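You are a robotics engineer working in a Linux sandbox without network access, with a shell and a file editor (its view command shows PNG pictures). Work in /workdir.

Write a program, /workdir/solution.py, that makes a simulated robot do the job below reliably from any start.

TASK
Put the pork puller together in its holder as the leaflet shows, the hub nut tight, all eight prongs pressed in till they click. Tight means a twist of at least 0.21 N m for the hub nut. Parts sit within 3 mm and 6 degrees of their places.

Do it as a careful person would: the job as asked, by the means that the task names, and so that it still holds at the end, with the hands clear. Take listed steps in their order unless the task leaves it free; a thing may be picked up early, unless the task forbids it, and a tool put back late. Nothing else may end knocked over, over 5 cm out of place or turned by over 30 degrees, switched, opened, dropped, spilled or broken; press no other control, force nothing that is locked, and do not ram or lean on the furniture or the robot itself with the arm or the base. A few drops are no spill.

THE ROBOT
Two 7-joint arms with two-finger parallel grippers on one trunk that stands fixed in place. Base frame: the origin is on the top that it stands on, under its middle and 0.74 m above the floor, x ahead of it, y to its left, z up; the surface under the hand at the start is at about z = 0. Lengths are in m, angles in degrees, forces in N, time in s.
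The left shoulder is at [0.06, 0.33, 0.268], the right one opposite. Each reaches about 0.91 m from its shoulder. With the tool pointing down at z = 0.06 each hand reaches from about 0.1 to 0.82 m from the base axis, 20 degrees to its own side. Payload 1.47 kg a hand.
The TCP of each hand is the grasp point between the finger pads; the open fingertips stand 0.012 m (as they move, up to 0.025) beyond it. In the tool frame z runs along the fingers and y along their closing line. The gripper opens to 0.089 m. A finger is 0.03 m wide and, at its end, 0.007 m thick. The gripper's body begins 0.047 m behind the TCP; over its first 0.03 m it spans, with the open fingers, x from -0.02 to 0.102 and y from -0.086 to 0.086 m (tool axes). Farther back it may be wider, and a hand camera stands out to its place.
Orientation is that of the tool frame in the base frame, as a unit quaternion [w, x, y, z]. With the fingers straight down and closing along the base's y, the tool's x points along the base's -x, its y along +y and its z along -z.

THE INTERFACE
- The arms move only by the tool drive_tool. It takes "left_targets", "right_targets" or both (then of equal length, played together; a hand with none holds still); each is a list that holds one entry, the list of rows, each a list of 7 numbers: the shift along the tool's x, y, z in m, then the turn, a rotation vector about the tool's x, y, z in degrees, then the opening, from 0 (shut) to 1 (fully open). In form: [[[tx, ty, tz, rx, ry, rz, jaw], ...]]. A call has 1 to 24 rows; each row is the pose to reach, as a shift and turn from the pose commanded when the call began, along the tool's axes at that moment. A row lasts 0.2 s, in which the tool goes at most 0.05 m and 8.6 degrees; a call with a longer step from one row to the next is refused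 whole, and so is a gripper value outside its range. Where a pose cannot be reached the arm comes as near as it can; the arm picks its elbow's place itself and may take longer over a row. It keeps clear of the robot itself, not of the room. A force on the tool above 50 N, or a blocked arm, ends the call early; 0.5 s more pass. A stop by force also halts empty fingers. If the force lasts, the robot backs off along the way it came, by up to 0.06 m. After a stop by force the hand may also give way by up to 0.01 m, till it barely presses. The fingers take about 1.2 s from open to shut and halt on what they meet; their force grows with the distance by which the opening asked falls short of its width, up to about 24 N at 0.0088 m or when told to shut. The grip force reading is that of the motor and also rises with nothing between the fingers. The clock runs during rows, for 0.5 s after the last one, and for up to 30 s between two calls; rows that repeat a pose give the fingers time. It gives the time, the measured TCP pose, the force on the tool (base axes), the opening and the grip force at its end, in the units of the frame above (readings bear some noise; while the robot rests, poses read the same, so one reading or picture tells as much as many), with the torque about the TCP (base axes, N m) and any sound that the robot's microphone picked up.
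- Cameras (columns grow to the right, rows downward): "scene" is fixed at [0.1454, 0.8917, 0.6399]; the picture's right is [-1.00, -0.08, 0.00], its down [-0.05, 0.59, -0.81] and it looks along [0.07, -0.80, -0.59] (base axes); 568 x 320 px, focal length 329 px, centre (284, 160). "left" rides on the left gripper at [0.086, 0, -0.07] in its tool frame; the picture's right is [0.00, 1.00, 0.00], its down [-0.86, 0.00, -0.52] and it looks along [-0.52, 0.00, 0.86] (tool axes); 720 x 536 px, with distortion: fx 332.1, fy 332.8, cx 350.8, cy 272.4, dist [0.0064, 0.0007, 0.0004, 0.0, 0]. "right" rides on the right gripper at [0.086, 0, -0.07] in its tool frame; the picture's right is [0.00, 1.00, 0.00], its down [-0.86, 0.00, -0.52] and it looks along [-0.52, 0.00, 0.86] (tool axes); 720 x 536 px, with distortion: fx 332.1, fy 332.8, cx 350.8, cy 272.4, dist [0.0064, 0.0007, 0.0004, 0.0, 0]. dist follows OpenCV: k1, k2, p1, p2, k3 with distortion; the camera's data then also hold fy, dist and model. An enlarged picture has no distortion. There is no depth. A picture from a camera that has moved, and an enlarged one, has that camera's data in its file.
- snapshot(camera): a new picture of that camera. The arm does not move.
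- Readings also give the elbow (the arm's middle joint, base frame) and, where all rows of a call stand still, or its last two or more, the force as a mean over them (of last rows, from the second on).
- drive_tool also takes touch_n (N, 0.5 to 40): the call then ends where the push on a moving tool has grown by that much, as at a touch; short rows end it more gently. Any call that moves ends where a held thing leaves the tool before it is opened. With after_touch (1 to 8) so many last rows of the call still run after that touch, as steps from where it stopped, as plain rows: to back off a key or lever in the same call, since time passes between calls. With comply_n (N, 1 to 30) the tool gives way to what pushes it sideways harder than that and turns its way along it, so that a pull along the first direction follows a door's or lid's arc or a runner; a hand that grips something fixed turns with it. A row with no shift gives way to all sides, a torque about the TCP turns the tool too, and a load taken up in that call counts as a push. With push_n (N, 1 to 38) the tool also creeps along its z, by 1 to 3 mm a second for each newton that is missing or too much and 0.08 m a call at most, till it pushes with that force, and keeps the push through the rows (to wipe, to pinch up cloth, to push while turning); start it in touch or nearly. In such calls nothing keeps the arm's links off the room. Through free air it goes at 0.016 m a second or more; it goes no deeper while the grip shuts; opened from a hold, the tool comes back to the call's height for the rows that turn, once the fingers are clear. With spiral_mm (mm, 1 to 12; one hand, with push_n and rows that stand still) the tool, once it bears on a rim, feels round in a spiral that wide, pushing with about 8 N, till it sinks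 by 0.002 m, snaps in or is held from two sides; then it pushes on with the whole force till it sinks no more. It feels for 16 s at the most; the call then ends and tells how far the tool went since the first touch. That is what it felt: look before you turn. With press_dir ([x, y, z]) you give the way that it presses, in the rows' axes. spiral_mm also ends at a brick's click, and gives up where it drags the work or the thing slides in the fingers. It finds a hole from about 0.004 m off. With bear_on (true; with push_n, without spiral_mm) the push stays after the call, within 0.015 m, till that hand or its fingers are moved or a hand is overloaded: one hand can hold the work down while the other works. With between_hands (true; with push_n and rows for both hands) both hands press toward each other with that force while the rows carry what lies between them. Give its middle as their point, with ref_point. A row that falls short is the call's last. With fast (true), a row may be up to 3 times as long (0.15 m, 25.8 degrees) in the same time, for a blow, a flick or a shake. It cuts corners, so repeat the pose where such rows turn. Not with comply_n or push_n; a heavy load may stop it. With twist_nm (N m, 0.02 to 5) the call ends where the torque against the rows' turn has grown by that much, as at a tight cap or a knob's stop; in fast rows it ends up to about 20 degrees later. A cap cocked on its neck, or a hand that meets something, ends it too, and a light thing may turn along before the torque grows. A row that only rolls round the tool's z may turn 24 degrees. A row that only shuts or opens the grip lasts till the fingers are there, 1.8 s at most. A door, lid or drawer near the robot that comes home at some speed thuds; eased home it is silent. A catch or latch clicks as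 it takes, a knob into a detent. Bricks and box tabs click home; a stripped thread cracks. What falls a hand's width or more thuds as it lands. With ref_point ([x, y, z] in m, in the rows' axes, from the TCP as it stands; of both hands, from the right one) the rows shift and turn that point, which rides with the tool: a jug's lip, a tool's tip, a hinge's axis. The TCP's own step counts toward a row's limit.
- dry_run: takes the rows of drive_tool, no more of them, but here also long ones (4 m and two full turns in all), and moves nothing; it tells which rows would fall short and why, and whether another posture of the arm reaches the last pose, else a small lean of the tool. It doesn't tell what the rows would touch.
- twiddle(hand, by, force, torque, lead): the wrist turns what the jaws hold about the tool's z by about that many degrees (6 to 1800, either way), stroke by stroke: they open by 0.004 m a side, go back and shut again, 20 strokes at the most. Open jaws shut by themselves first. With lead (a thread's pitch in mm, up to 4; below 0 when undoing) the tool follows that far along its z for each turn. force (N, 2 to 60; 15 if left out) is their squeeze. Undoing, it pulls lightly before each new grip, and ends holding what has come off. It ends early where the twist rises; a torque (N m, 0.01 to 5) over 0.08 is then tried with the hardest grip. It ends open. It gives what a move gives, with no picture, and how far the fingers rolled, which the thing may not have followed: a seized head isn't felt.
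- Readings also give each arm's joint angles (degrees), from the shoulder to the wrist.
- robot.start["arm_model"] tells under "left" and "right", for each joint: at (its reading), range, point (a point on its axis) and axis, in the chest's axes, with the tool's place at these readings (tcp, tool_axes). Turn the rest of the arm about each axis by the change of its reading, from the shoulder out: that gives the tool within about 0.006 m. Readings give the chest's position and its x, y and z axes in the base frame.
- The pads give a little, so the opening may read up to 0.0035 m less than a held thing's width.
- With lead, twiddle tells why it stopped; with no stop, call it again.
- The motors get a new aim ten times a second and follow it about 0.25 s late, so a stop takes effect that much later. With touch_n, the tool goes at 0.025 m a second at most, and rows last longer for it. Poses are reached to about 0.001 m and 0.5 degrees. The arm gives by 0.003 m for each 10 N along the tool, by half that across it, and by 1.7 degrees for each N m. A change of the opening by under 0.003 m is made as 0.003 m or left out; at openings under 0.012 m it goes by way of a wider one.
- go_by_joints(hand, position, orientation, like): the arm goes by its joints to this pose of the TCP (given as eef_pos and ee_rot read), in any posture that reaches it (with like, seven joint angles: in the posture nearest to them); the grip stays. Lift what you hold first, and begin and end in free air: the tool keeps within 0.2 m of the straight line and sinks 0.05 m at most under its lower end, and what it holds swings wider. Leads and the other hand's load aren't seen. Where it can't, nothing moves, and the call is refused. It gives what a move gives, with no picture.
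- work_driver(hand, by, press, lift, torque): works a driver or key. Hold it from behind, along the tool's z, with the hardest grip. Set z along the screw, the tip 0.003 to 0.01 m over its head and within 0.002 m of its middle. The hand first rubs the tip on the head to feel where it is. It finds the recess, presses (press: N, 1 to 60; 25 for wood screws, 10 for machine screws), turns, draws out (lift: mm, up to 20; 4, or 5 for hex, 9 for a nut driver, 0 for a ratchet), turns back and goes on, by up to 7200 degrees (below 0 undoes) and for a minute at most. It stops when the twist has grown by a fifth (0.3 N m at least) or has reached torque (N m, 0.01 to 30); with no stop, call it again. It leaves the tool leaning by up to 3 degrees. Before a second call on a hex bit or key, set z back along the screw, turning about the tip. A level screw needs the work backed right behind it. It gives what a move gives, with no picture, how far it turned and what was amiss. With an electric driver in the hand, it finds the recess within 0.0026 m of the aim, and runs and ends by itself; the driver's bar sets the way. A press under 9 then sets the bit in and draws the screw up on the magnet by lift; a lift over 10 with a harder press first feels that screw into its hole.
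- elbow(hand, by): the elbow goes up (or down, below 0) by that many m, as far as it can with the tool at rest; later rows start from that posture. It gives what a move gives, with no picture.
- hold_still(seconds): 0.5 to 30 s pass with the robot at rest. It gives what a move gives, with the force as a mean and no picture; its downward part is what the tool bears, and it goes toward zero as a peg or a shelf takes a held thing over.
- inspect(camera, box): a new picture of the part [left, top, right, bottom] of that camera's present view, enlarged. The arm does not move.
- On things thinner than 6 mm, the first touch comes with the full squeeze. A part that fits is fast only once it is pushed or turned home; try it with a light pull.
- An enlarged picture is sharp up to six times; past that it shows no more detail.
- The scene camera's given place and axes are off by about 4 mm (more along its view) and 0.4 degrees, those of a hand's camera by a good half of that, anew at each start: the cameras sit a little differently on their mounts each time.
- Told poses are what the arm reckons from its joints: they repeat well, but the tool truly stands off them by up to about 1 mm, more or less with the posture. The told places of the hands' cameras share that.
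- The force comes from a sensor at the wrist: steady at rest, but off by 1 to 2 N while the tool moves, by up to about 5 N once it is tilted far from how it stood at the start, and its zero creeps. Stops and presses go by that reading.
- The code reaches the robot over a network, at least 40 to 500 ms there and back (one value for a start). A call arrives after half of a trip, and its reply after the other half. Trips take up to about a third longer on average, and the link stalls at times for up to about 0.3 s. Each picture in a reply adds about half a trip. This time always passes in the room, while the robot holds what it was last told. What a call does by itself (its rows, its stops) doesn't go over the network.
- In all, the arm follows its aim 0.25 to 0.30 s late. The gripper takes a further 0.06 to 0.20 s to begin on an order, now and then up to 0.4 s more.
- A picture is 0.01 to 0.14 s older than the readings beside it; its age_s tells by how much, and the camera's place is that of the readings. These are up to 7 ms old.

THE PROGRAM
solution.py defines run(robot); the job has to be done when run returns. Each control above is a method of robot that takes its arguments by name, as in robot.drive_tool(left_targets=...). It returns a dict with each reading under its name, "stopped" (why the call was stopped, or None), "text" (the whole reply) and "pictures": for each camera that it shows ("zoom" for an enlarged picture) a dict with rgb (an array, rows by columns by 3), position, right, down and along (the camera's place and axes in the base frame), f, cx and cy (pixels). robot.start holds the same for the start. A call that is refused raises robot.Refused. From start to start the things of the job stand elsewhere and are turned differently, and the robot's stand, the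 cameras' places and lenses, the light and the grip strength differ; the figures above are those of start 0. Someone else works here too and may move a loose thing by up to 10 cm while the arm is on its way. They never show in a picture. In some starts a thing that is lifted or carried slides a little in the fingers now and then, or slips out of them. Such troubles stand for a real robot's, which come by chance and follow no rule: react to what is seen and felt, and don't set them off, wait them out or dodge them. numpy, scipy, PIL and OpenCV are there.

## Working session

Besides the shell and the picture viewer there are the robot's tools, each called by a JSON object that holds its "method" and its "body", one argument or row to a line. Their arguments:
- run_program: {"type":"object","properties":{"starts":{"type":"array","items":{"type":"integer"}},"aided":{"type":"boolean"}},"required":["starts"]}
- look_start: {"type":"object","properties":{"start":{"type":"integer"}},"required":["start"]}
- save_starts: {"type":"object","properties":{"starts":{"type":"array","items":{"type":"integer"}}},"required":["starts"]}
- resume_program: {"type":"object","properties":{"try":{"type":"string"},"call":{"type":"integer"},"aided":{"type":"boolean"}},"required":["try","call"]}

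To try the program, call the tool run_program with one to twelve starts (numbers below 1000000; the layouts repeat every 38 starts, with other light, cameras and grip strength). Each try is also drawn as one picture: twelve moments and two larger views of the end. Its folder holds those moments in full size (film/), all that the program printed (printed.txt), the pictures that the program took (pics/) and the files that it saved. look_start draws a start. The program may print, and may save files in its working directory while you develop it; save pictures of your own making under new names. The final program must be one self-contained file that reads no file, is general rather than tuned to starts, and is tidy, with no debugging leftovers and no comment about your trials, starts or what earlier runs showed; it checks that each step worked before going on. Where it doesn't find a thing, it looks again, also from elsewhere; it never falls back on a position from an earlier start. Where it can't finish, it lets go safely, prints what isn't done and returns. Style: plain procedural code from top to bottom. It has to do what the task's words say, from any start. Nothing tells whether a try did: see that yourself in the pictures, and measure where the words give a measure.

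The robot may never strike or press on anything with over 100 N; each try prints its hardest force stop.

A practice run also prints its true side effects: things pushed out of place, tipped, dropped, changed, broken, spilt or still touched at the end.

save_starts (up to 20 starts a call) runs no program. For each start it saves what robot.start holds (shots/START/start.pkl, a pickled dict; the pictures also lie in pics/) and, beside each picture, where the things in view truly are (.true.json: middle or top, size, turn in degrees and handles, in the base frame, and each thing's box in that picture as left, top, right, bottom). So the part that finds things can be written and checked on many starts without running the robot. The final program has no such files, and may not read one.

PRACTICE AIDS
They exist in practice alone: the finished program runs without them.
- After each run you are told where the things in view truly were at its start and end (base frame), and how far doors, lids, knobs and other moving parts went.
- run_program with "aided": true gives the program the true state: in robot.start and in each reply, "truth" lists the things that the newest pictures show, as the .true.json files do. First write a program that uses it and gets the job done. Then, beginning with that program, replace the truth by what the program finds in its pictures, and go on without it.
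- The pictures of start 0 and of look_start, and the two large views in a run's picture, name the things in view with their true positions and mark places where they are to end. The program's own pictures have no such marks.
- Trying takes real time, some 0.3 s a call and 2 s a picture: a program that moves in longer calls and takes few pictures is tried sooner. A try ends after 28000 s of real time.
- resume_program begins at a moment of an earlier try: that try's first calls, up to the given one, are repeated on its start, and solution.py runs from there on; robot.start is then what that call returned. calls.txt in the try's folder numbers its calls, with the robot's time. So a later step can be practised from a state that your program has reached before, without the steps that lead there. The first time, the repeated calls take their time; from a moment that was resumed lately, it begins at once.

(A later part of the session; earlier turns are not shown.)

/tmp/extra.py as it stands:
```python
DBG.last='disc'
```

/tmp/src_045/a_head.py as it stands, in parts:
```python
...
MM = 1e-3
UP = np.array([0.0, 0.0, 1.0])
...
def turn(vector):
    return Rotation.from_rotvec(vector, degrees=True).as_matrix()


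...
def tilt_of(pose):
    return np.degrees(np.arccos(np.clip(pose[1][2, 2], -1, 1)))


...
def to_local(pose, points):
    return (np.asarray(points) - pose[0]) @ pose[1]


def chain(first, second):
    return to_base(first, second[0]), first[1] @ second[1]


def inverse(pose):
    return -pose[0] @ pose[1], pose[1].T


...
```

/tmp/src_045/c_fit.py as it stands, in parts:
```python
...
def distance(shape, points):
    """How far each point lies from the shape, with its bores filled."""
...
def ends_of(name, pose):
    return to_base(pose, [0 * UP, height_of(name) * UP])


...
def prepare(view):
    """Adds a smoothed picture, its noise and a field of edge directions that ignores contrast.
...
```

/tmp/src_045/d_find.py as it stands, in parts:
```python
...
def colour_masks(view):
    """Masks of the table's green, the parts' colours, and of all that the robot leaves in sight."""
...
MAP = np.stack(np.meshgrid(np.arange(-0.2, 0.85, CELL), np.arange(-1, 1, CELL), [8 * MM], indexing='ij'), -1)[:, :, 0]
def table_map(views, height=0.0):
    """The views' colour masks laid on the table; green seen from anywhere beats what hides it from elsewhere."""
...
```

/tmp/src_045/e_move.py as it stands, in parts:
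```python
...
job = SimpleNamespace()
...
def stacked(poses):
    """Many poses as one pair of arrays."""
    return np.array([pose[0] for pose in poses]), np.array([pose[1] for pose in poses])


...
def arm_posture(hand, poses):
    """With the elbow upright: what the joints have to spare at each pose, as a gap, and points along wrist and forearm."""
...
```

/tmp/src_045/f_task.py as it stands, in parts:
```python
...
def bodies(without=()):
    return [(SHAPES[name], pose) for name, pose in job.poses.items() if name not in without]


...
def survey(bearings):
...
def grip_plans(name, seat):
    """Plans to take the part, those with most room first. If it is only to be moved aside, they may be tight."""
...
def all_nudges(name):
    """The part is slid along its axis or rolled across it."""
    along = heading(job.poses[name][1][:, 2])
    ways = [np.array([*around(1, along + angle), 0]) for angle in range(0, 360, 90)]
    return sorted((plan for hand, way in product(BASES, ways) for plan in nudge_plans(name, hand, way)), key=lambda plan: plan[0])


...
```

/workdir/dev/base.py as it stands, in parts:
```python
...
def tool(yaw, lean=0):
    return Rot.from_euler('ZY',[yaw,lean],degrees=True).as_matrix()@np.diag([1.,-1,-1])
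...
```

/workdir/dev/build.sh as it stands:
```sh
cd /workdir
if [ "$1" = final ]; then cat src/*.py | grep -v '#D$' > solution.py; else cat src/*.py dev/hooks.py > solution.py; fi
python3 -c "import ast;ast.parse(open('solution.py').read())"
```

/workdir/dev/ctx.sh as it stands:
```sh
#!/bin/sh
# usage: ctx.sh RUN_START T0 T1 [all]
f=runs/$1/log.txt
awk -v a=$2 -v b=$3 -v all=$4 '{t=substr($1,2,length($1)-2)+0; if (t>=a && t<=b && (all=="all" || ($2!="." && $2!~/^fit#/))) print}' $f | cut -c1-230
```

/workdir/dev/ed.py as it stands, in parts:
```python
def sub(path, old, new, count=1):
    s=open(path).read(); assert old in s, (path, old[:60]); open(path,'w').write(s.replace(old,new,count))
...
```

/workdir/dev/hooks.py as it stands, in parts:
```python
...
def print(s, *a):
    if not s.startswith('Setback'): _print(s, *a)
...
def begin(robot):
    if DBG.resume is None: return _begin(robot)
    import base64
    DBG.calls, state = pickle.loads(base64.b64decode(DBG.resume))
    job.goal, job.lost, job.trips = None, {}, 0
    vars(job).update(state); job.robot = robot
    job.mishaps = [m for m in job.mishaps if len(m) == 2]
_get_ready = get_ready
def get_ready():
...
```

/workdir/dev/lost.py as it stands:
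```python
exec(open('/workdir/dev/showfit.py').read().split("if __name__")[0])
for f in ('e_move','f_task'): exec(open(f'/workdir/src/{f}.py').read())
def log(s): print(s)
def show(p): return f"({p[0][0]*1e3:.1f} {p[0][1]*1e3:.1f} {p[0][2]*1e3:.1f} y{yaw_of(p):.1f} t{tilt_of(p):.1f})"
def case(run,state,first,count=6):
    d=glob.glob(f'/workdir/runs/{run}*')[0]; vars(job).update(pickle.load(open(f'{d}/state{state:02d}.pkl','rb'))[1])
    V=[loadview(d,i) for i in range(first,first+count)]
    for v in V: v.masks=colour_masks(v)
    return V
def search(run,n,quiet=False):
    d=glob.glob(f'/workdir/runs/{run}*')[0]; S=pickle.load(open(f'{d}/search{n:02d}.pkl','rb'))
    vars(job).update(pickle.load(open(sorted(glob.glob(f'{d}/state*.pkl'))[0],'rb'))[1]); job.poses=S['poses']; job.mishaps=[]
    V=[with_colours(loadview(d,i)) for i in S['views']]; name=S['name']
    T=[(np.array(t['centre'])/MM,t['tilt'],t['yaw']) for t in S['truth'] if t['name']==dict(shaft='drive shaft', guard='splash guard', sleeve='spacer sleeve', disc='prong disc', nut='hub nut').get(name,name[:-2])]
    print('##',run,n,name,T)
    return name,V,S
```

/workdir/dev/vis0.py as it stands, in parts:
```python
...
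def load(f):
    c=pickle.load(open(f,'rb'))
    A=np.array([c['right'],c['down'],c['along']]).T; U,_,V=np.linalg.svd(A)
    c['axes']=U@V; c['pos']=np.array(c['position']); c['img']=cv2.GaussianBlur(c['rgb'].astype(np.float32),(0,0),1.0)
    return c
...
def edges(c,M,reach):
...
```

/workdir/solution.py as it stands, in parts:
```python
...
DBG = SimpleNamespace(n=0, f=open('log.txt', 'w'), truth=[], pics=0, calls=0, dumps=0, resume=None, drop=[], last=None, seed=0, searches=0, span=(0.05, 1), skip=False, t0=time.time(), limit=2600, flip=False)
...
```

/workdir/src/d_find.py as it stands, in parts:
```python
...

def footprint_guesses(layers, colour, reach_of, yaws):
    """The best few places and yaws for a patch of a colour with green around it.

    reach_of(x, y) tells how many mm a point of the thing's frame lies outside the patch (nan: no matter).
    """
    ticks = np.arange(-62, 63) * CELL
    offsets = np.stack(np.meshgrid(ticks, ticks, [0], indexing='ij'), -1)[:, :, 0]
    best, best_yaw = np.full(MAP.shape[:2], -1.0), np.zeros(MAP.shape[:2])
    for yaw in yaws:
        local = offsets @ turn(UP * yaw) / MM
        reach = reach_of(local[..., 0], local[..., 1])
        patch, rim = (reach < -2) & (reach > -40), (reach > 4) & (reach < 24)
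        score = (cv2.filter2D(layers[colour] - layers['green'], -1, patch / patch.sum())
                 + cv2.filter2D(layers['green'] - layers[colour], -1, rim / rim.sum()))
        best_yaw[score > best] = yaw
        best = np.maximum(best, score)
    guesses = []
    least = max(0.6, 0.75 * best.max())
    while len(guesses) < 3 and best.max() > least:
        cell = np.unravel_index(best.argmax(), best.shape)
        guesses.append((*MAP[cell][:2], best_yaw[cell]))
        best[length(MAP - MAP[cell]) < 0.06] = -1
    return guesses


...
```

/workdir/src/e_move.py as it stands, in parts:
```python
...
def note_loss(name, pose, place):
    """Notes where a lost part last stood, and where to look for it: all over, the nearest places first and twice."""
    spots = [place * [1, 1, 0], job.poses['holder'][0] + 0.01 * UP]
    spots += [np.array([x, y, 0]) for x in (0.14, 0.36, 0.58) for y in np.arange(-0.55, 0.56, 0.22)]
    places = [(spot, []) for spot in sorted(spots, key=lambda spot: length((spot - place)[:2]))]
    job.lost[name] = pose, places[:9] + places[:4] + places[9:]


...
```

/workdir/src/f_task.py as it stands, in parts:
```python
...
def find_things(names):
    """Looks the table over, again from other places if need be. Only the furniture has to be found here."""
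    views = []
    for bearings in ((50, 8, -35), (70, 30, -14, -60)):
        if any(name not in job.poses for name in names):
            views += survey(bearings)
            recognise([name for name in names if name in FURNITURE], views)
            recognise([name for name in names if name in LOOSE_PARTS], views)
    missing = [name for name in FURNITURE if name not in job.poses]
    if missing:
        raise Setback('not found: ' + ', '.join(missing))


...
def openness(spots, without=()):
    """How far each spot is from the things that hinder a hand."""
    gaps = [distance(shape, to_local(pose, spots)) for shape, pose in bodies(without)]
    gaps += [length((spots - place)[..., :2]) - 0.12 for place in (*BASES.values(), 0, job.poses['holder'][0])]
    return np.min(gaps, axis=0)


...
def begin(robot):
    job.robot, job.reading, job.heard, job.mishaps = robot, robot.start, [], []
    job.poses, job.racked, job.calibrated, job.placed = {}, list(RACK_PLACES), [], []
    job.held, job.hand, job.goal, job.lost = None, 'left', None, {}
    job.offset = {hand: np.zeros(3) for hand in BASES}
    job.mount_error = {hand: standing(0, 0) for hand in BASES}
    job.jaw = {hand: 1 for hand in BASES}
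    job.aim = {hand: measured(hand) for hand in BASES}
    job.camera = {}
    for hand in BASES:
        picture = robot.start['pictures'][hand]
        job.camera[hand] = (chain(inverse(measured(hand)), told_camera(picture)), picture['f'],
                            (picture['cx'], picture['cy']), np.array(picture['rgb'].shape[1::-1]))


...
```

View /workdir/runs/046_start1033/film.png

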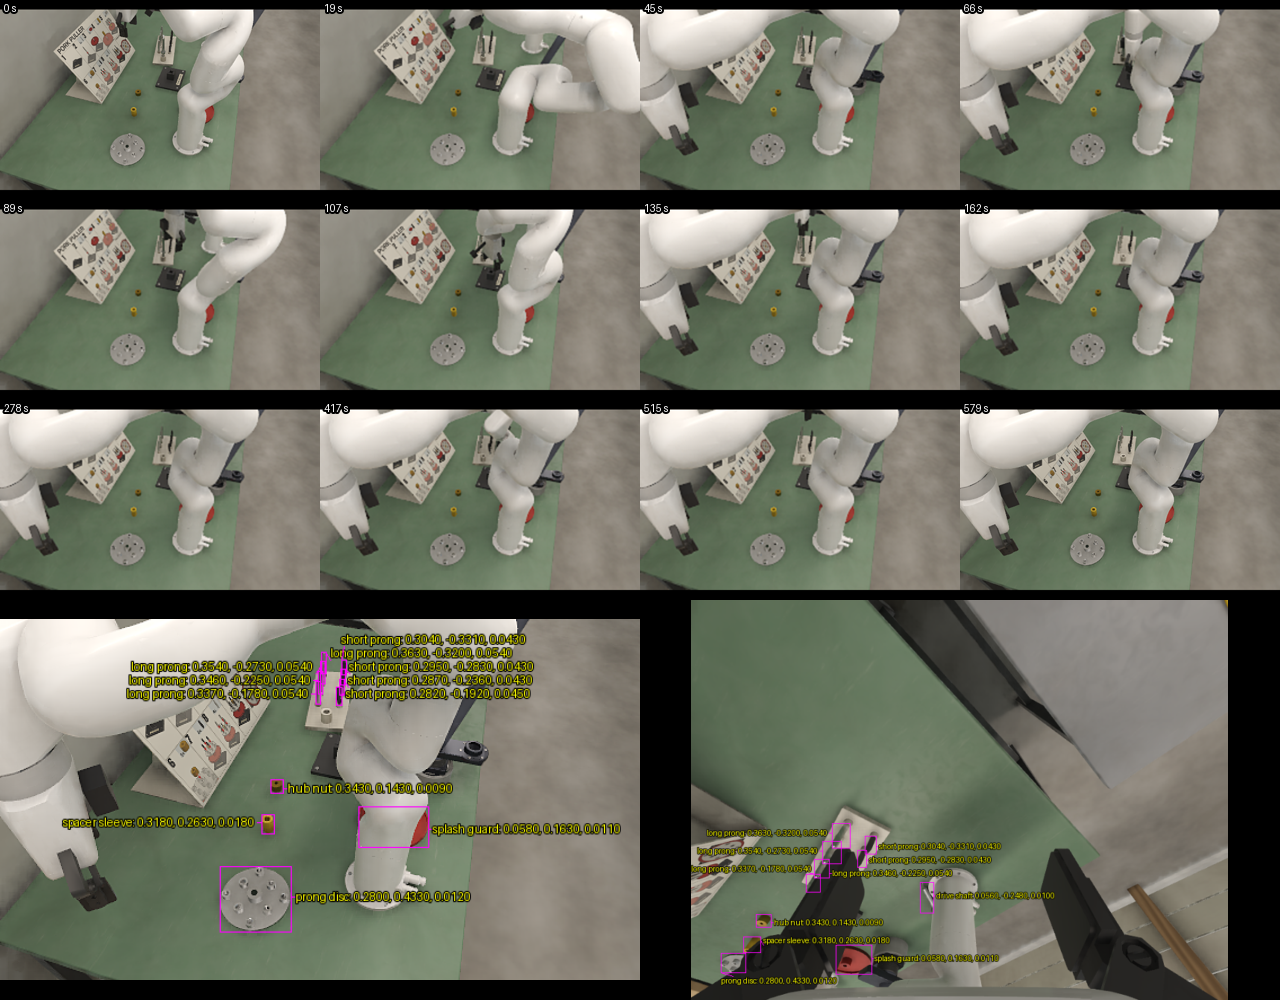

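```bash
cd /workdir; ls dev; cat dev/sview.py | head -30; cat dev/ed.py; sh dev/ctx.sh 046_start1033 364 430 all | cut -c1-220 | head -30
```

```text
base.py
build.sh
bundle.py
ctest.py
ctest.sh
ctx.sh
d1.py
d2.py
d3.py
d4.py
d5.py
d6.py
dims.py
drops.py
ed.py
etest.py
fstat.py
ftest.py
grips.py
holder0.py
holder1.py
holders.json
holders.py
hooks.py
kin.py
lg.sh
lib.py
lint.py
lost.py
m0.png
m1.png
m2.png
mont.py
p1.py
p2.py
p3.py
p4.py
p5.py
p6.py
plans.py
planstats.py
pr.sh
probe1.py
qstat.py
real.py
res.sh
showfit.py
stest.py
su.py
surveytest.py
sv.py
sview.py
vis0.py
x_reach.py
# python3 dev/sview.py RUN:SEARCHNO ... -> dev/m0.png : crops round the true stray in the three views
exec(open('/workdir/dev/lost.py').read())
def stray_truth(name,S):
    T=[t for t in S['truth'] if t['name']==dict(shaft='drive shaft', guard='splash guard', sleeve='spacer sleeve', disc='prong disc', nut='hub nut').get(name,name[:-2])
       and all(length(ends_of(o,p).mean(0)-t['centre'])>0.009 for o,p in S['poses'].items() if o in PRONGS)]
    return sorted(T,key=lambda t:length(np.array(t['centre'])[:2]-S['place'][:2]))
if __name__=='__main__':
    rows=[]
    for a in sys.argv[1:]:
        run,n=a.split(':'); name,V,S=search(run,int(n)); T=stray_truth(name,S); c=np.array(T[0]['centre']) if T else S['place']; row=[]
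        for v in V:
            p=project(v,c); r=int(0.07*v.focal[0]/length(c-v.pose[0]))
            im=cv2.getRectSubPix(v.rgb[...,::-1].copy(),(2*r,2*r),(float(p[0]),float(p[1]))); im=cv2.resize(np.clip(im*1.3,0,255).astype(np.uint8),(300,300),interpolation=cv2.INTER_CUBIC)
            cv2.putText(im,f'{a} {r/70:.1f}px/mm',(3,14),0,0.45,(255,255,255),1); row.append(im)
        rows.append(np.hstack(row))
    rows+=[0*rows[0]]*(len(rows)%2)
    cv2.imwrite('/workdir/dev/m0.png',np.vstack([np.hstack(rows[k:k+2]) for k in range(0,len(rows),2)]))
def sub(path, old, new, count=1):
    s=open(path).read(); assert old in s, (path, old[:60]); open(path,'w').write(s.replace(old,new,count))
def between(path, a, b, new):
    s=open(path).read(); i=s.index(a); j=s.index(b,i) if b else len(s); open(path,'w').write(s[:i]+new+s[j:])
A,B,C,D,E,F=['/workdir/src/'+n+'.py' for n in ('a_head','b_shapes','c_fit','d_find','e_move','f_task')]; H='/workdir/dev/hooks.py'
[364]       . r n11 (270.3 34.0 368.7 y59.9 t179.7) err [ 0.3   0.27 -1.3 ] [-0.3  -0.17 -0.1 ] F[-0.2 -0.4 -0.6] o88.7 J[ 39 -11  18 105   3  85  -2] 
[364] search06 shaft round [   0.78 -229.76   16.32] views [35, 36, 37] truth [(array([  77., -254.,   11.]), 94, -104.0)]
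[364]    lead 0.67 (1.7 -229.5 19.5 y-16.9 t95.6) axis [ 0.95 -0.29 -0.1 ]
[364]    lead 0.44 (158.3 -278.5 19.5 y163.1 t95.6) axis [-0.95  0.29 -0.1 ]
[364]    lead 0.44 (20.3 -226.3 19.5 y-22.5 t95.6) axis [ 0.92 -0.38 -0.1 ]
[364]    lead 0.44 (-14.3 -225.5 19.5 y-16.9 t95.6) axis [ 0.95 -0.29 -0.1 ]
[364]    lead 0.42 (11.5 -207.4 19.5 y-28.1 t95.6) axis [ 0.88 -0.47 -0.1 ]
[364]    lead 0.42 (134.3 -270.5 19.5 y163.1 t95.6) axis [-0.95  0.29 -0.1 ]
[364]    lead 0.42 (11.9 -240.9 19.5 y-11.2 t95.6) axis [ 0.98 -0.19 -0.1 ]
[364]    lead 0.41 (148.1 -267.1 19.5 y168.8 t95.6) axis [-0.98  0.19 -0.1 ]
[364]    stray (1.4 -229.4 17.7 y-103.9 t94.2) mid [  75.36 -253.51   11.97] axis [ 0.95 -0.31 -0.07] q [0.58 0.52 0.58]
[364]    stray (1.5 -229.3 18.0 y67.7 t94.3) mid [  75.46 -253.38   12.24] axis [ 0.95 -0.31 -0.07] q [0.43 0.53 0.57]
[364]    stray (171.9 -280.4 16.1 y-114.0 t94.2) mid [  96.7  -260.44   10.37] axis [-0.96  0.26 -0.07] q [0.04 0.06 0.06]
[364]    stray (14.1 -233.6 16.8 y67.9 t94.2) mid [  88.12 -257.59   11.08] axis [ 0.95 -0.31 -0.07] q [0.26 0.19 0.33]
[364]    stray (0.9 -230.3 17.1 y68.4 t94.2) mid [  75.07 -253.7    11.36] axis [ 0.95 -0.3  -0.07] q [0.47 0.44 0.57]
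[364]    stray (148.8 -277.1 6.6 y-106.4 t85.8) mid [  74.82 -253.19   12.29] axis [-0.95  0.31  0.07] q [0.18 0.12 0.09]
[364]    truth found shaft: mine-true [-1.64  0.49  0.97] yaw -103.9/-104.0 tilt 94.2/94
[364] no plan of 2
[364] no plan of 6
[364] nudge shaft cost 5.8 right from (177.5 -274.2 30.7 y75.0 t135.0) by [-90.33  29.42   0.  ]
[414] travel right to [ 0.19 -0.23  0.09] top 0.346 slack 5.0
[417]       . r n12 (188.4 -233.6 85.1 y74.8 t135.0) err [-0.03 -0.38 -0.01] [ 0.03  0.02 -0.23] F[0.4 0.5 0.2] o0.0 J[ 37  -7  18 155 -12  74 -12] 
[421]       . r n3 (177.4 -274.4 30.3 y75.0 t135.1) err [-0.05 -0.2  -0.38] [ 0.15  0.11 -0.18] F[ 0.2 -0.4 -0.3] o0.0 J[ 34  -1  16 163 -18  61  -8] 
[424]       . r n3 (122.6 -256.2 31.2 y74.9 t135.1) err [ 35.48 -11.43   0.52] [ 0.13 -0.04 -0.12] F[0.7 0.3 0.4] o0.0 J[ 41  -3  23 166  -6  61  -4] 
[426]       . r n4 (125.0 -257.4 31.0 y75.1 t134.9) err [-11.43 -41.25 -54.63] [-0.12  0.02  0.14] F[ 0.4 -0.2 -0.2] o0.0 J[ 41  -3  23 165  -7  61  -4] 
[426] SETBACK the shaft is not where it was
[428]       . r n2 (125.1 -257.1 31.3 y75.0 t134.9) err [  0.   -0.1 -60. ] [0. 0. 0.] F[0.9 0.1 1.2] o12.0 J[ 41  -3  23 165  -7  62  -4] 
[428] === shaft state03 call 150
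```

```bash
cd /workdir; cat dev/lost.py | head -40; cat > dev/span.py <<'E'
exec(open('/workdir/dev/lost.py').read())
import os
def view(run,i):
    d=pickle.load(open(f'{run}/view{i:03d}.pkl','rb')); v=prepare(SimpleNamespace(rgb=cv2.imread(f'{run}/view{i:03d}.png')[...,::-1].copy(),**d)); v.masks=colour_masks(v); return v
ims=[]
for run in sorted(glob.glob('/workdir/runs/04[346]_*')):
    V=[view(run,i) for i in range(1,7)]
    L=table_map(V); g=L['green']
    hy=pickle.load(open(f'{run}/state01.pkl','rb'))[1]['poses']['holder'][0]
    rows=(MAP[:,0,0]>0.15)&(MAP[:,0,0]<0.5)
    out=[]
    for th in (0.3,0.5,0.7):
        ys=MAP[0,g[rows].mean(0)>th,1]; out.append((round(ys.min()-hy[1],3),round(ys.max()-hy[1],3)))
    xs=MAP[g[:,abs(MAP[0,:,1]-hy[1])<0.6].mean(1)>0.2,0,0]
    print(os.path.basename(run),hy[:2].round(3),np.array(out).ravel(),xs.min().round(3),xs.max().round(3))
    ims.append((np.dstack([L['seen']*80,L['seen']*80+g*170,L['seen']*80])).astype(np.uint8)[::-1,::-1])
cv2.imwrite('/workdir/dev/m0.png',cv2.resize(np.vstack([np.hstack(ims[k:k+6]) for k in range(0,36,6)]),None,fx=0.5,fy=0.5,interpolation=cv2.INTER_AREA))
E
python3 dev/span.py
```

```text
exec(open('/workdir/dev/showfit.py').read().split("if __name__")[0])
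for f in ('e_move','f_task'): exec(open(f'/workdir/src/{f}.py').read())
def log(s): print(s)
def show(p): return f"({p[0][0]*1e3:.1f} {p[0][1]*1e3:.1f} {p[0][2]*1e3:.1f} y{yaw_of(p):.1f} t{tilt_of(p):.1f})"
def case(run,state,first,count=6):
    d=glob.glob(f'/workdir/runs/{run}*')[0]; vars(job).update(pickle.load(open(f'{d}/state{state:02d}.pkl','rb'))[1])
    V=[loadview(d,i) for i in range(first,first+count)]
    for v in V: v.masks=colour_masks(v)
    return V
def search(run,n,quiet=False):
    d=glob.glob(f'/workdir/runs/{run}*')[0]; S=pickle.load(open(f'{d}/search{n:02d}.pkl','rb'))
    vars(job).update(pickle.load(open(sorted(glob.glob(f'{d}/state*.pkl'))[0],'rb'))[1]); job.poses=S['poses']; job.mishaps=[]
    V=[with_colours(loadview(d,i)) for i in S['views']]; name=S['name']
    T=[(np.array(t['centre'])/MM,t['tilt'],t['yaw']) for t in S['truth'] if t['name']==dict(shaft='drive shaft', guard='splash guard', sleeve='spacer sleeve', disc='prong disc', nut='hub nut').get(name,name[:-2])]
    print('##',run,n,name,T)
    return name,V,S
043_start228 [0.27 0.05] [-0.65  0.65 -0.65  0.65 -0.65  0.65] -0.056 0.772
043_start229 [0.27 0.15] [-0.66  0.65 -0.66  0.65 -0.66  0.65] -0.056 0.764
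043_start232 [ 0.27 -0.25] [-0.64  0.66 -0.64  0.66 -0.64  0.66] -0.056 0.776
043_start233 [ 0.27 -0.25] [-0.64  0.66 -0.64  0.66 -0.64  0.66] -0.056 0.772
043_start235 [0.22 0.  ] [-0.65  0.65 -0.65  0.65 -0.65  0.65] -0.064 0.724
043_start238 [ 0.27 -0.05] [-0.65  0.65 -0.65  0.65 -0.65  0.65] -0.052 0.768
043_start240 [ 0.27 -0.15] [-0.64  0.65 -0.64  0.65 -0.64  0.65] -0.06 0.768
043_start245 [0.27 0.15] [-0.65  0.65 -0.65  0.65 -0.65  0.65] -0.06 0.768
043_start249 [0.27 0.25] [-0.67  0.65 -0.66  0.65 -0.66  0.65] -0.06 0.772
043_start256 [ 0.22 -0.2 ] [-0.64  0.66 -0.64  0.66 -0.64  0.66] -0.088 0.724
043_start257 [0.27 0.15] [-0.65  0.64 -0.65  0.64 -0.65  0.64] -0.06 0.768
043_start264 [ 0.27 -0.25] [-0.64  0.66 -0.64  0.66 -0.64  0.66] -0.06 0.772
044_start268 [ 0.27 -0.25] [-0.64  0.66 -0.64  0.66 -0.64  0.66] -0.064 0.768
044_start272 [ 0.27 -0.05] [-0.65  0.65 -0.65  0.65 -0.65  0.65] -0.06 0.78
044_start275 [ 0.22 -0.05] [-0.64  0.65 -0.64  0.65 -0.64  0.65] -0.068 0.72
044_start279 [ 0.22 -0.1 ] [-0.65  0.65 -0.65  0.65 -0.65  0.65] -0.08 0.724
044_start282 [0.27 0.25] [-0.66  0.64 -0.66  0.64 -0.66  0.64] -0.064 0.776
044_start285 [0.22 0.2 ] [-0.66  0.65 -0.66  0.65 -0.65  0.64] -0.088 0.72
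044_start288 [0.27 0.25] [-0.66  0.64 -0.66  0.64 -0.66  0.64] -0.06 0.768
044_start290 [ 0.27 -0.05] [-0.65  0.65 -0.65  0.65 -0.65  0.65] -0.06 0.768
044_start293 [0.27 0.15] [-0.65  0.64 -0.65  0.64 -0.65  0.64] -0.056 0.772
044_start296 [ 0.27 -0.05] [-0.65  0.65 -0.65  0.65 -0.65  0.65] -0.06 0.764
044_start299 [ 0.27 -0.05] [-0.65  0.65 -0.65  0.65 -0.65  0.65] -0.056 0.768
044_start300 [ 0.27 -0.2 ] [-0.64  0.66 -0.64  0.66 -0.64  0.66] -0.06 0.772
046_start1007 [0.22 0.2 ] [-0.66  0.64 -0.66  0.64 -0.66  0.64] -0.088 0.72
046_start1010 [0.27 0.25] [-0.66  0.64 -0.66  0.64 -0.66  0.64] -0.056 0.768
046_start1017 [0.27 0.15] [-0.65  0.65 -0.65  0.65 -0.65  0.65] -0.056 0.768
046_start1019 [0.27 0.25] [-0.66  0.64 -0.66  0.64 -0.66  0.64] -0.052 0.772
046_start1024 [ 0.27 -0.25] [-0.65  0.66 -0.64  0.66 -0.64  0.66] -0.06 0.768
046_start1030 [ 0.27 -0.25] [-0.65  0.66 -0.65  0.66 -0.65  0.66] -0.06 0.768
046_start1033 [0.22 0.  ] [-0.64  0.64 -0.64  0.64 -0.64  0.64] -0.068 0.716
046_start1036 [ 0.27 -0.05] [-0.65  0.65 -0.65  0.65 -0.65  0.65] -0.056 0.768
046_start1043 [0.27 0.15] [-0.66  0.65 -0.66  0.65 -0.66  0.64] -0.06 0.772
046_start1047 [0.27 0.25] [-0.67  0.64 -0.66  0.64 -0.66  0.64] -0.052 0.776
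046_start1051 [0.27 0.15] [-0.66  0.64 -0.66  0.64 -0.65  0.64] -0.06 0.772
046_start1054 [ 0.22 -0.2 ] [-0.64  0.66 -0.64  0.66 -0.64  0.66] -0.088 0.724
```

```bash
cd /workdir; python3 - <<'E'
exec(open('dev/ed.py').read())
sub(D,'''def footprint_guesses(''','''def table_sides(views):
    """How far the table reaches to the right and to the left."""
    ahead = (MAP[:, 0, 0] > 0.15) & (MAP[:, 0, 0] < 0.5)
    across = MAP[0, table_map(views)['green'][ahead].mean(0) > 0.4, 1]
    return across.min(initial=0), across.max(initial=0)


def footprint_guesses(''')
sub(F,'''            views += survey(bearings)
''','''            views += survey(bearings)
            job.sides = table_sides(views)
''')
sub(E,'''for y in np.arange(-0.55, 0.56, 0.22)]''','''for y in np.linspace(job.sides[0] + 0.1, job.sides[1] - 0.1, 6)]''')
sub(F,'''    """How far each spot is from the things that hinder a hand."""
    gaps = [distance(shape, to_local(pose, spots)) for shape, pose in bodies(without)]
''','''    """How far each spot is from the things that hinder a hand, and from the table's edges."""
    gaps = [distance(shape, to_local(pose, spots)) for shape, pose in bodies(without)]
    gaps += [spots[..., 0] - 0.08, spots[..., 1] - job.sides[0] - 0.03, job.sides[1] - spots[..., 1] - 0.03]
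''')
sub(F,'''    job.held, job.hand, job.goal, job.lost = None, 'left', None, {}
''','''    job.held, job.hand, job.goal, job.lost, job.sides = None, 'left', None, {}, (0, 0)
''')
sub(H,'''    job.goal, job.lost, job.trips = None, {}, 0
    vars(job).update(state); job.robot = robot
''','''    job.goal, job.lost, job.trips = None, {}, 0
    job.sides = state['poses']['holder'][0][1] + np.array([-0.65, 0.65])
    vars(job).update(state); job.robot = robot
''')
E
cat > /tmp/t1.py <<'E'
exec(open('/workdir/dev/lost.py').read())
vars(job).update(pickle.load(open('/workdir/runs/046_start1033/state02.pkl','rb'))[1]); job.sides=(-0.65,0.65)
ax=turn(UP*-18)@turn([0,94.2,0])@turn(UP*3)
job.poses['shaft']=(np.array([1.4,-229.4,17])*MM,ax)
print(ends_of('shaft',job.poses['shaft']))
def pt(name, plan):
    t = chain(inverse(job.poses[name]), plan.tool); j = arm_posture(plan.hand, stacked([plan.tool, plan.at_seat]))[0]
    return f"cost {plan.cost:.1f} {plan.hand} w{plan.width/MM:.0f} o{plan.opening/MM:.0f} lean {np.degrees(np.arccos(np.clip(-t[1][2,2],-1,1)))*-np.sign(t[1][2,0]):.0f} at {(t[0]+t[1][:,2]*0.025)[2]/MM:.0f} tilt {180-tilt_of(plan.tool):.0f} {show(plan.tool)} z {plan.tool[1][:,2]} j {j}"
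for p in grip_plans('shaft',None)[:8]: print(pt('shaft',p))
N=all_nudges('shaft')
seen=set()
for c,h,s,sh in N:
    k=(h,tuple(sh.round(3)))
    if k not in seen: seen.add(k); print(round(c,1),h,show(s),s[1][:,2],sh/MM)
E
python3 /tmp/t1.py
```

```text
[[ 0.   -0.23  0.02]
 [ 0.15 -0.28  0.01]]
cost 65.9 right w12 o19 lean 60 at 118 tilt 37 (129.2 -263.7 33.1 y153.1 t142.9) z [-0.6  -0.04 -0.8 ] j [0.   0.01]
cost 69.3 right w12 o19 lean 60 at 111 tilt 37 (122.6 -261.5 33.6 y153.1 t142.9) z [-0.6  -0.04 -0.8 ] j [0.   0.01]
cost 69.6 right w12 o19 lean -60 at 118 tilt 37 (129.2 -263.7 33.1 y-26.9 t142.9) z [-0.6  -0.04 -0.8 ] j [0.02 0.02]
cost 69.8 right w12 o19 lean -60 at 111 tilt 37 (122.6 -261.5 33.6 y-26.9 t142.9) z [-0.6  -0.04 -0.8 ] j [0.02 0.02]
0.8 right (12.1 -262.1 39.5 y180.0 t135.0) [ 0.71 -0.   -0.71] [29.36 90.35  0.  ]
5.7 right (-17.3 -211.4 41.4 y45.0 t135.0) [-0.5  -0.5  -0.71] [ 90.35 -29.36   0.  ]
7.9 right (12.1 -262.1 39.5 y180.0 t135.0) [ 0.71 -0.   -0.71] [21.63 66.57  0.  ]
11.5 right (-19.1 -217.2 41.4 y45.0 t135.0) [-0.5  -0.5  -0.71] [ 66.57 -21.63   0.  ]
14.2 right (12.1 -262.1 39.5 y180.0 t135.0) [ 0.71 -0.   -0.71] [15.45 47.55  0.  ]
15.2 right (-21.0 -222.9 41.4 y45.0 t135.0) [-0.5  -0.5  -0.71] [ 47.55 -15.45   0.  ]
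19.0 right (-21.0 -222.9 41.4 y45.0 t135.0) [-0.5  -0.5  -0.71] [28.53 -9.27  0.  ]
20.7 right (12.1 -262.1 39.5 y180.0 t135.0) [ 0.71 -0.   -0.71] [ 9.27 28.53  0.  ]
30.6 right (172.2 -285.3 30.0 y90.0 t135.0) [-0.   -0.71 -0.71] [-28.53   9.27   0.  ]
36.4 right (175.9 -273.9 30.0 y90.0 t135.0) [-0.   -0.71 -0.71] [-47.55  15.45   0.  ]
42.9 right (175.9 -273.9 30.0 y90.0 t135.0) [-0.   -0.71 -0.71] [-66.57  21.63   0.  ]
48.1 right (28.3 -211.1 39.5 y165.0 t135.0) [ 0.68 -0.18 -0.71] [ -9.27 -28.53   0.  ]
52.4 right (175.9 -273.9 30.0 y90.0 t135.0) [-0.   -0.71 -0.71] [-90.35  29.36   0.  ]
67.4 right (28.3 -211.1 39.5 y165.0 t135.0) [ 0.68 -0.18 -0.71] [-15.45 -47.55   0.  ]
87.3 right (24.6 -207.2 39.5 y-120.0 t142.0) [ 0.53 -0.31 -0.79] [-21.63 -66.57   0.  ]
```

```bash
cd /workdir; cat dev/real.py | head -30; python3 dev/real.py 2>/dev/null | tail -30; tail -3 runs/044_start268/solution.py; cat dev/res.sh
```

```text
import glob,re,sys
n=0
for f in sorted(glob.glob(f'runs/{sys.argv[1]}*/log.txt')):
    L=open(f).read().split('\n'); 
    n+=1
    for i,l in enumerate(L):
        if 'SETBACK' in l and ('slipped' in l or 'slid through' in l):
            g=max([k for k in range(i) if 'gripped' in L[k]] or [0])
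            if any('DROP' in x for x in L[g:i]): continue
            pl=[x for x in L[:g] if ' plan ' in x][-1:]
            mv=[re.sub(r' err.* o(\S+) J.*',r' o\1',re.sub(r' y\S+ t\S+\)',')',x)).replace('      . ','') for x in L[g:i] if ' . ' in x]
            print(f[5:-8],l.split('SETBACK')[1][5:19],re.sub(r'.*lean','lean',pl[0])[:22] if pl else '',L[g][:6],'|',' '.join(re.sub(r'\.\d','',x) for x in mv[-4:]))
print(n)
        import traceback; log('CRASH ' + traceback.format_exc()); print('CRASH', repr(e))
    finally: log(f'end real {time.time()-t:.0f}s cpu {time.process_time():.0f}s')
DBG.drop=['short prong 1','short prong 3','long prong 1','long prong 2','long prong 4']; DBG.skip=True; DBG.seed=44; DBG.limit=2700
# sh dev/res.sh RUNPREFIX STATENO [extra.py]
cd /workdir; sh dev/build.sh
python3 - "$@" <<'PY'
import sys,glob,pickle,base64
f=glob.glob(f'runs/{sys.argv[1]}*/state{int(sys.argv[2]):02d}.pkl')[0]; b=open(f,'rb').read()
open('solution.py','a').write(f"\nDBG.resume = {base64.b64encode(b)!r}\n"+(open(sys.argv[3]).read() if len(sys.argv)>3 else ''))
print(f,'call',pickle.loads(b)[0])
PY
```

```bash
cd /workdir; python3 dev/real.py 04 | cut -c1-260; sh dev/build.sh; cat >> solution.py <<'E'
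DBG.drop=['short prong 1','short prong 4','long prong 1','long prong 3']; DBG.skip=True; DBG.seed=47; DBG.limit=2500
E
```

```text
040_start200 nut slipped ou lean -45 at 11 tilt 45 [706]  | [707] r n1 (401 -558 40) o26 [710] r n2 (443 -554 84) o26 [715] r n14 (368 -570 54) o26 [717] r n1 (369 -572 40) o0
043_start232 long prong 1 s  [1]    | [655] r n3 (219 -485 72) o32 [659] r n1 (219 -485 111) o12 [661] r n1 (218 -485 142) o12 [664] r n24 (273 -436 262) o0
043_start238 nut slipped ou  [1]    | [274] l n1 (545 349 28) o48 [278] l n2 (544 349 69) o28 [280] l n1 (544 349 98) o28 [283] l n15 (479 133 156) o0
043_start238 short prong 2   [1]    | [603] r n1 (207 -313 63) o31 [607] r n2 (208 -314 104) o12 [609] r n1 (208 -313 134) o12 [612] r n22 (301 -189 254) o0
043_start240 long prong 4 s  [1]    | [964] r n1 (222 -531 110) o12 [966] r n1 (223 -530 137) o0 [969] r n1 (222 -530 110) o31 [971] r n1 (223 -531 140) o31
043_start240 long prong 4 s  [1]    | [1023] r n1 (222 -532 71) o32 [1027] r n1 (223 -530 110) o12 [1029] r n1 (222 -531 140) o12 [1032] r n22 (285 -448 166) o0
043_start256 long prong 2 s  [1]    | [850] r n3 (377 -464 70) o32 [855] r n1 (377 -463 109) o12 [857] r n1 (377 -464 140) o12 [861] r n24 (367 -313 299) o0
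043_start256 long prong 4 s  [1]    | [1003] r n1 (374 -560 69) o32 [1007] r n2 (373 -559 110) o12 [1009] r n1 (374 -560 140) o12 [1013] r n24 (383 -503 339) o0
043_start264 disc slipped o  [1]    | [218] r n3 (355 177 35) o36 [221] r n2 (356 177 65) o0 [224] r n1 (355 176 75) o36 [225] r n1 (356 176 106) o36
044_start268 short prong 1  lean -45 at 33 tilt 52 [534]  | [534] r n1 (308 -193 184) o0 [536] r n1 (308 -194 184) o18 [539] r n2 (317 -146 221) o18
044_start268 long prong 4 s lean 135 at 11 tilt 45 [1616] | [1617] r n1 (300 -396 41) o8 [1618] r n3 (303 -410 47) o0 [1621] r n1 (298 -395 42) o18 [1624] r n2 (322 -431 83) o18
044_start285 nut slipped ou lean -0 at 4 tilt 0 no [281]  | [283] l n1 (391 215 68) o26 [284] l n1 (391 214 83) o0 [288] l n1 (391 214 68) o48 [290] l n1 (390 215 98) o48
044_start285 short prong 3  lean 88 at 42 tilt 2 n [791]  | [792] l n1 (175 -26 38) o12 [795] l n2 (174 -26 97) o12 [801] l n22 (349 363 131) o0
044_start288 long prong 2 s lean -45 at 26 tilt 45 [1176] | [1178] l n1 (245 426 40) o12 [1180] l n2 (242 458 72) o0 [1184] l n2 (245 426 42) o32 [1187] l n2 (240 468 84) o32
044_start288 long prong 2 s lean -0 at 30 tilt 0 n [1267] | [1269] l n2 (340 481 95) o9 [1270] l n2 (341 481 93) o9 [1272] l n1 (340 480 94) o32 [1274] l n1 (340 481 126) o32
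044_start293 short prong 3  lean -45 at 19 tilt 45 [811]  | [812] l n1 (296 406 41) o12 [815] l n2 (270 440 84) o12 [822] l n24 (429 599 62) o0
044_start293 long prong 1 s lean -74 at 36 tilt 16 [1151] | [1153] l n1 (389 100 40) o12 [1156] l n2 (405 94 98) o12 [1161] l n18 (443 -25 73) o0
044_start293 long prong 1 s lean -92 at 9 tilt 2 n [1300] | [1301] r n1 (438 32 37) o12 [1304] r n2 (436 30 97) o0 [1309] r n2 (438 31 38) o31 [1312] r n2 (436 31 97) o31
044_start299 short prong 3  lean 45 at 19 tilt 45  [803]  | [804] r n1 (418 -286 41) o12 [807] r n2 (413 -328 83) o12 [811] r n24 (418 -308 76) o0
044_start299 long prong 1 s lean -0 at 30 tilt 0 n [1101] | [1104] r n2 (419 -279 95) o12 [1106] r n1 (420 -280 124) o12 [1108] r n8 (379 -129 189) o0
044_start299 long prong 2 s lean -90 at 39 tilt 30 [1322] | [1324] r n1 (344 -99 35) o78 [1325] r n2 (357 -104 59) o54 [1329] r n1 (344 -98 35) o88 [1332] r n2 (372 -112 87) o88
044_start300 shaft slipped  lean -0 at 96 tilt 0 n [152]  | [155] r n1 (233 -407 174) o12 [157] r n1 (233 -408 204) o12 [162] r n13 (270 -202 203) o0
044_start300 short prong 3  lean -45 at 19 tilt 45 [1233] | [1234] r n1 (378 -569 41) o12 [1238] r n2 (371 -611 84) o12 [1242] r n20 (400 -600 75) o0
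046_start1007 shaft slipped  lean 60 at 55 tilt 35  [298]  | [302] r n2 (375 216 95) o11 [310] r n16 (244 182 154) o11 [314] r n1 (244 182 129) o11 [316] r n2 (244 182 121) o11
39
```

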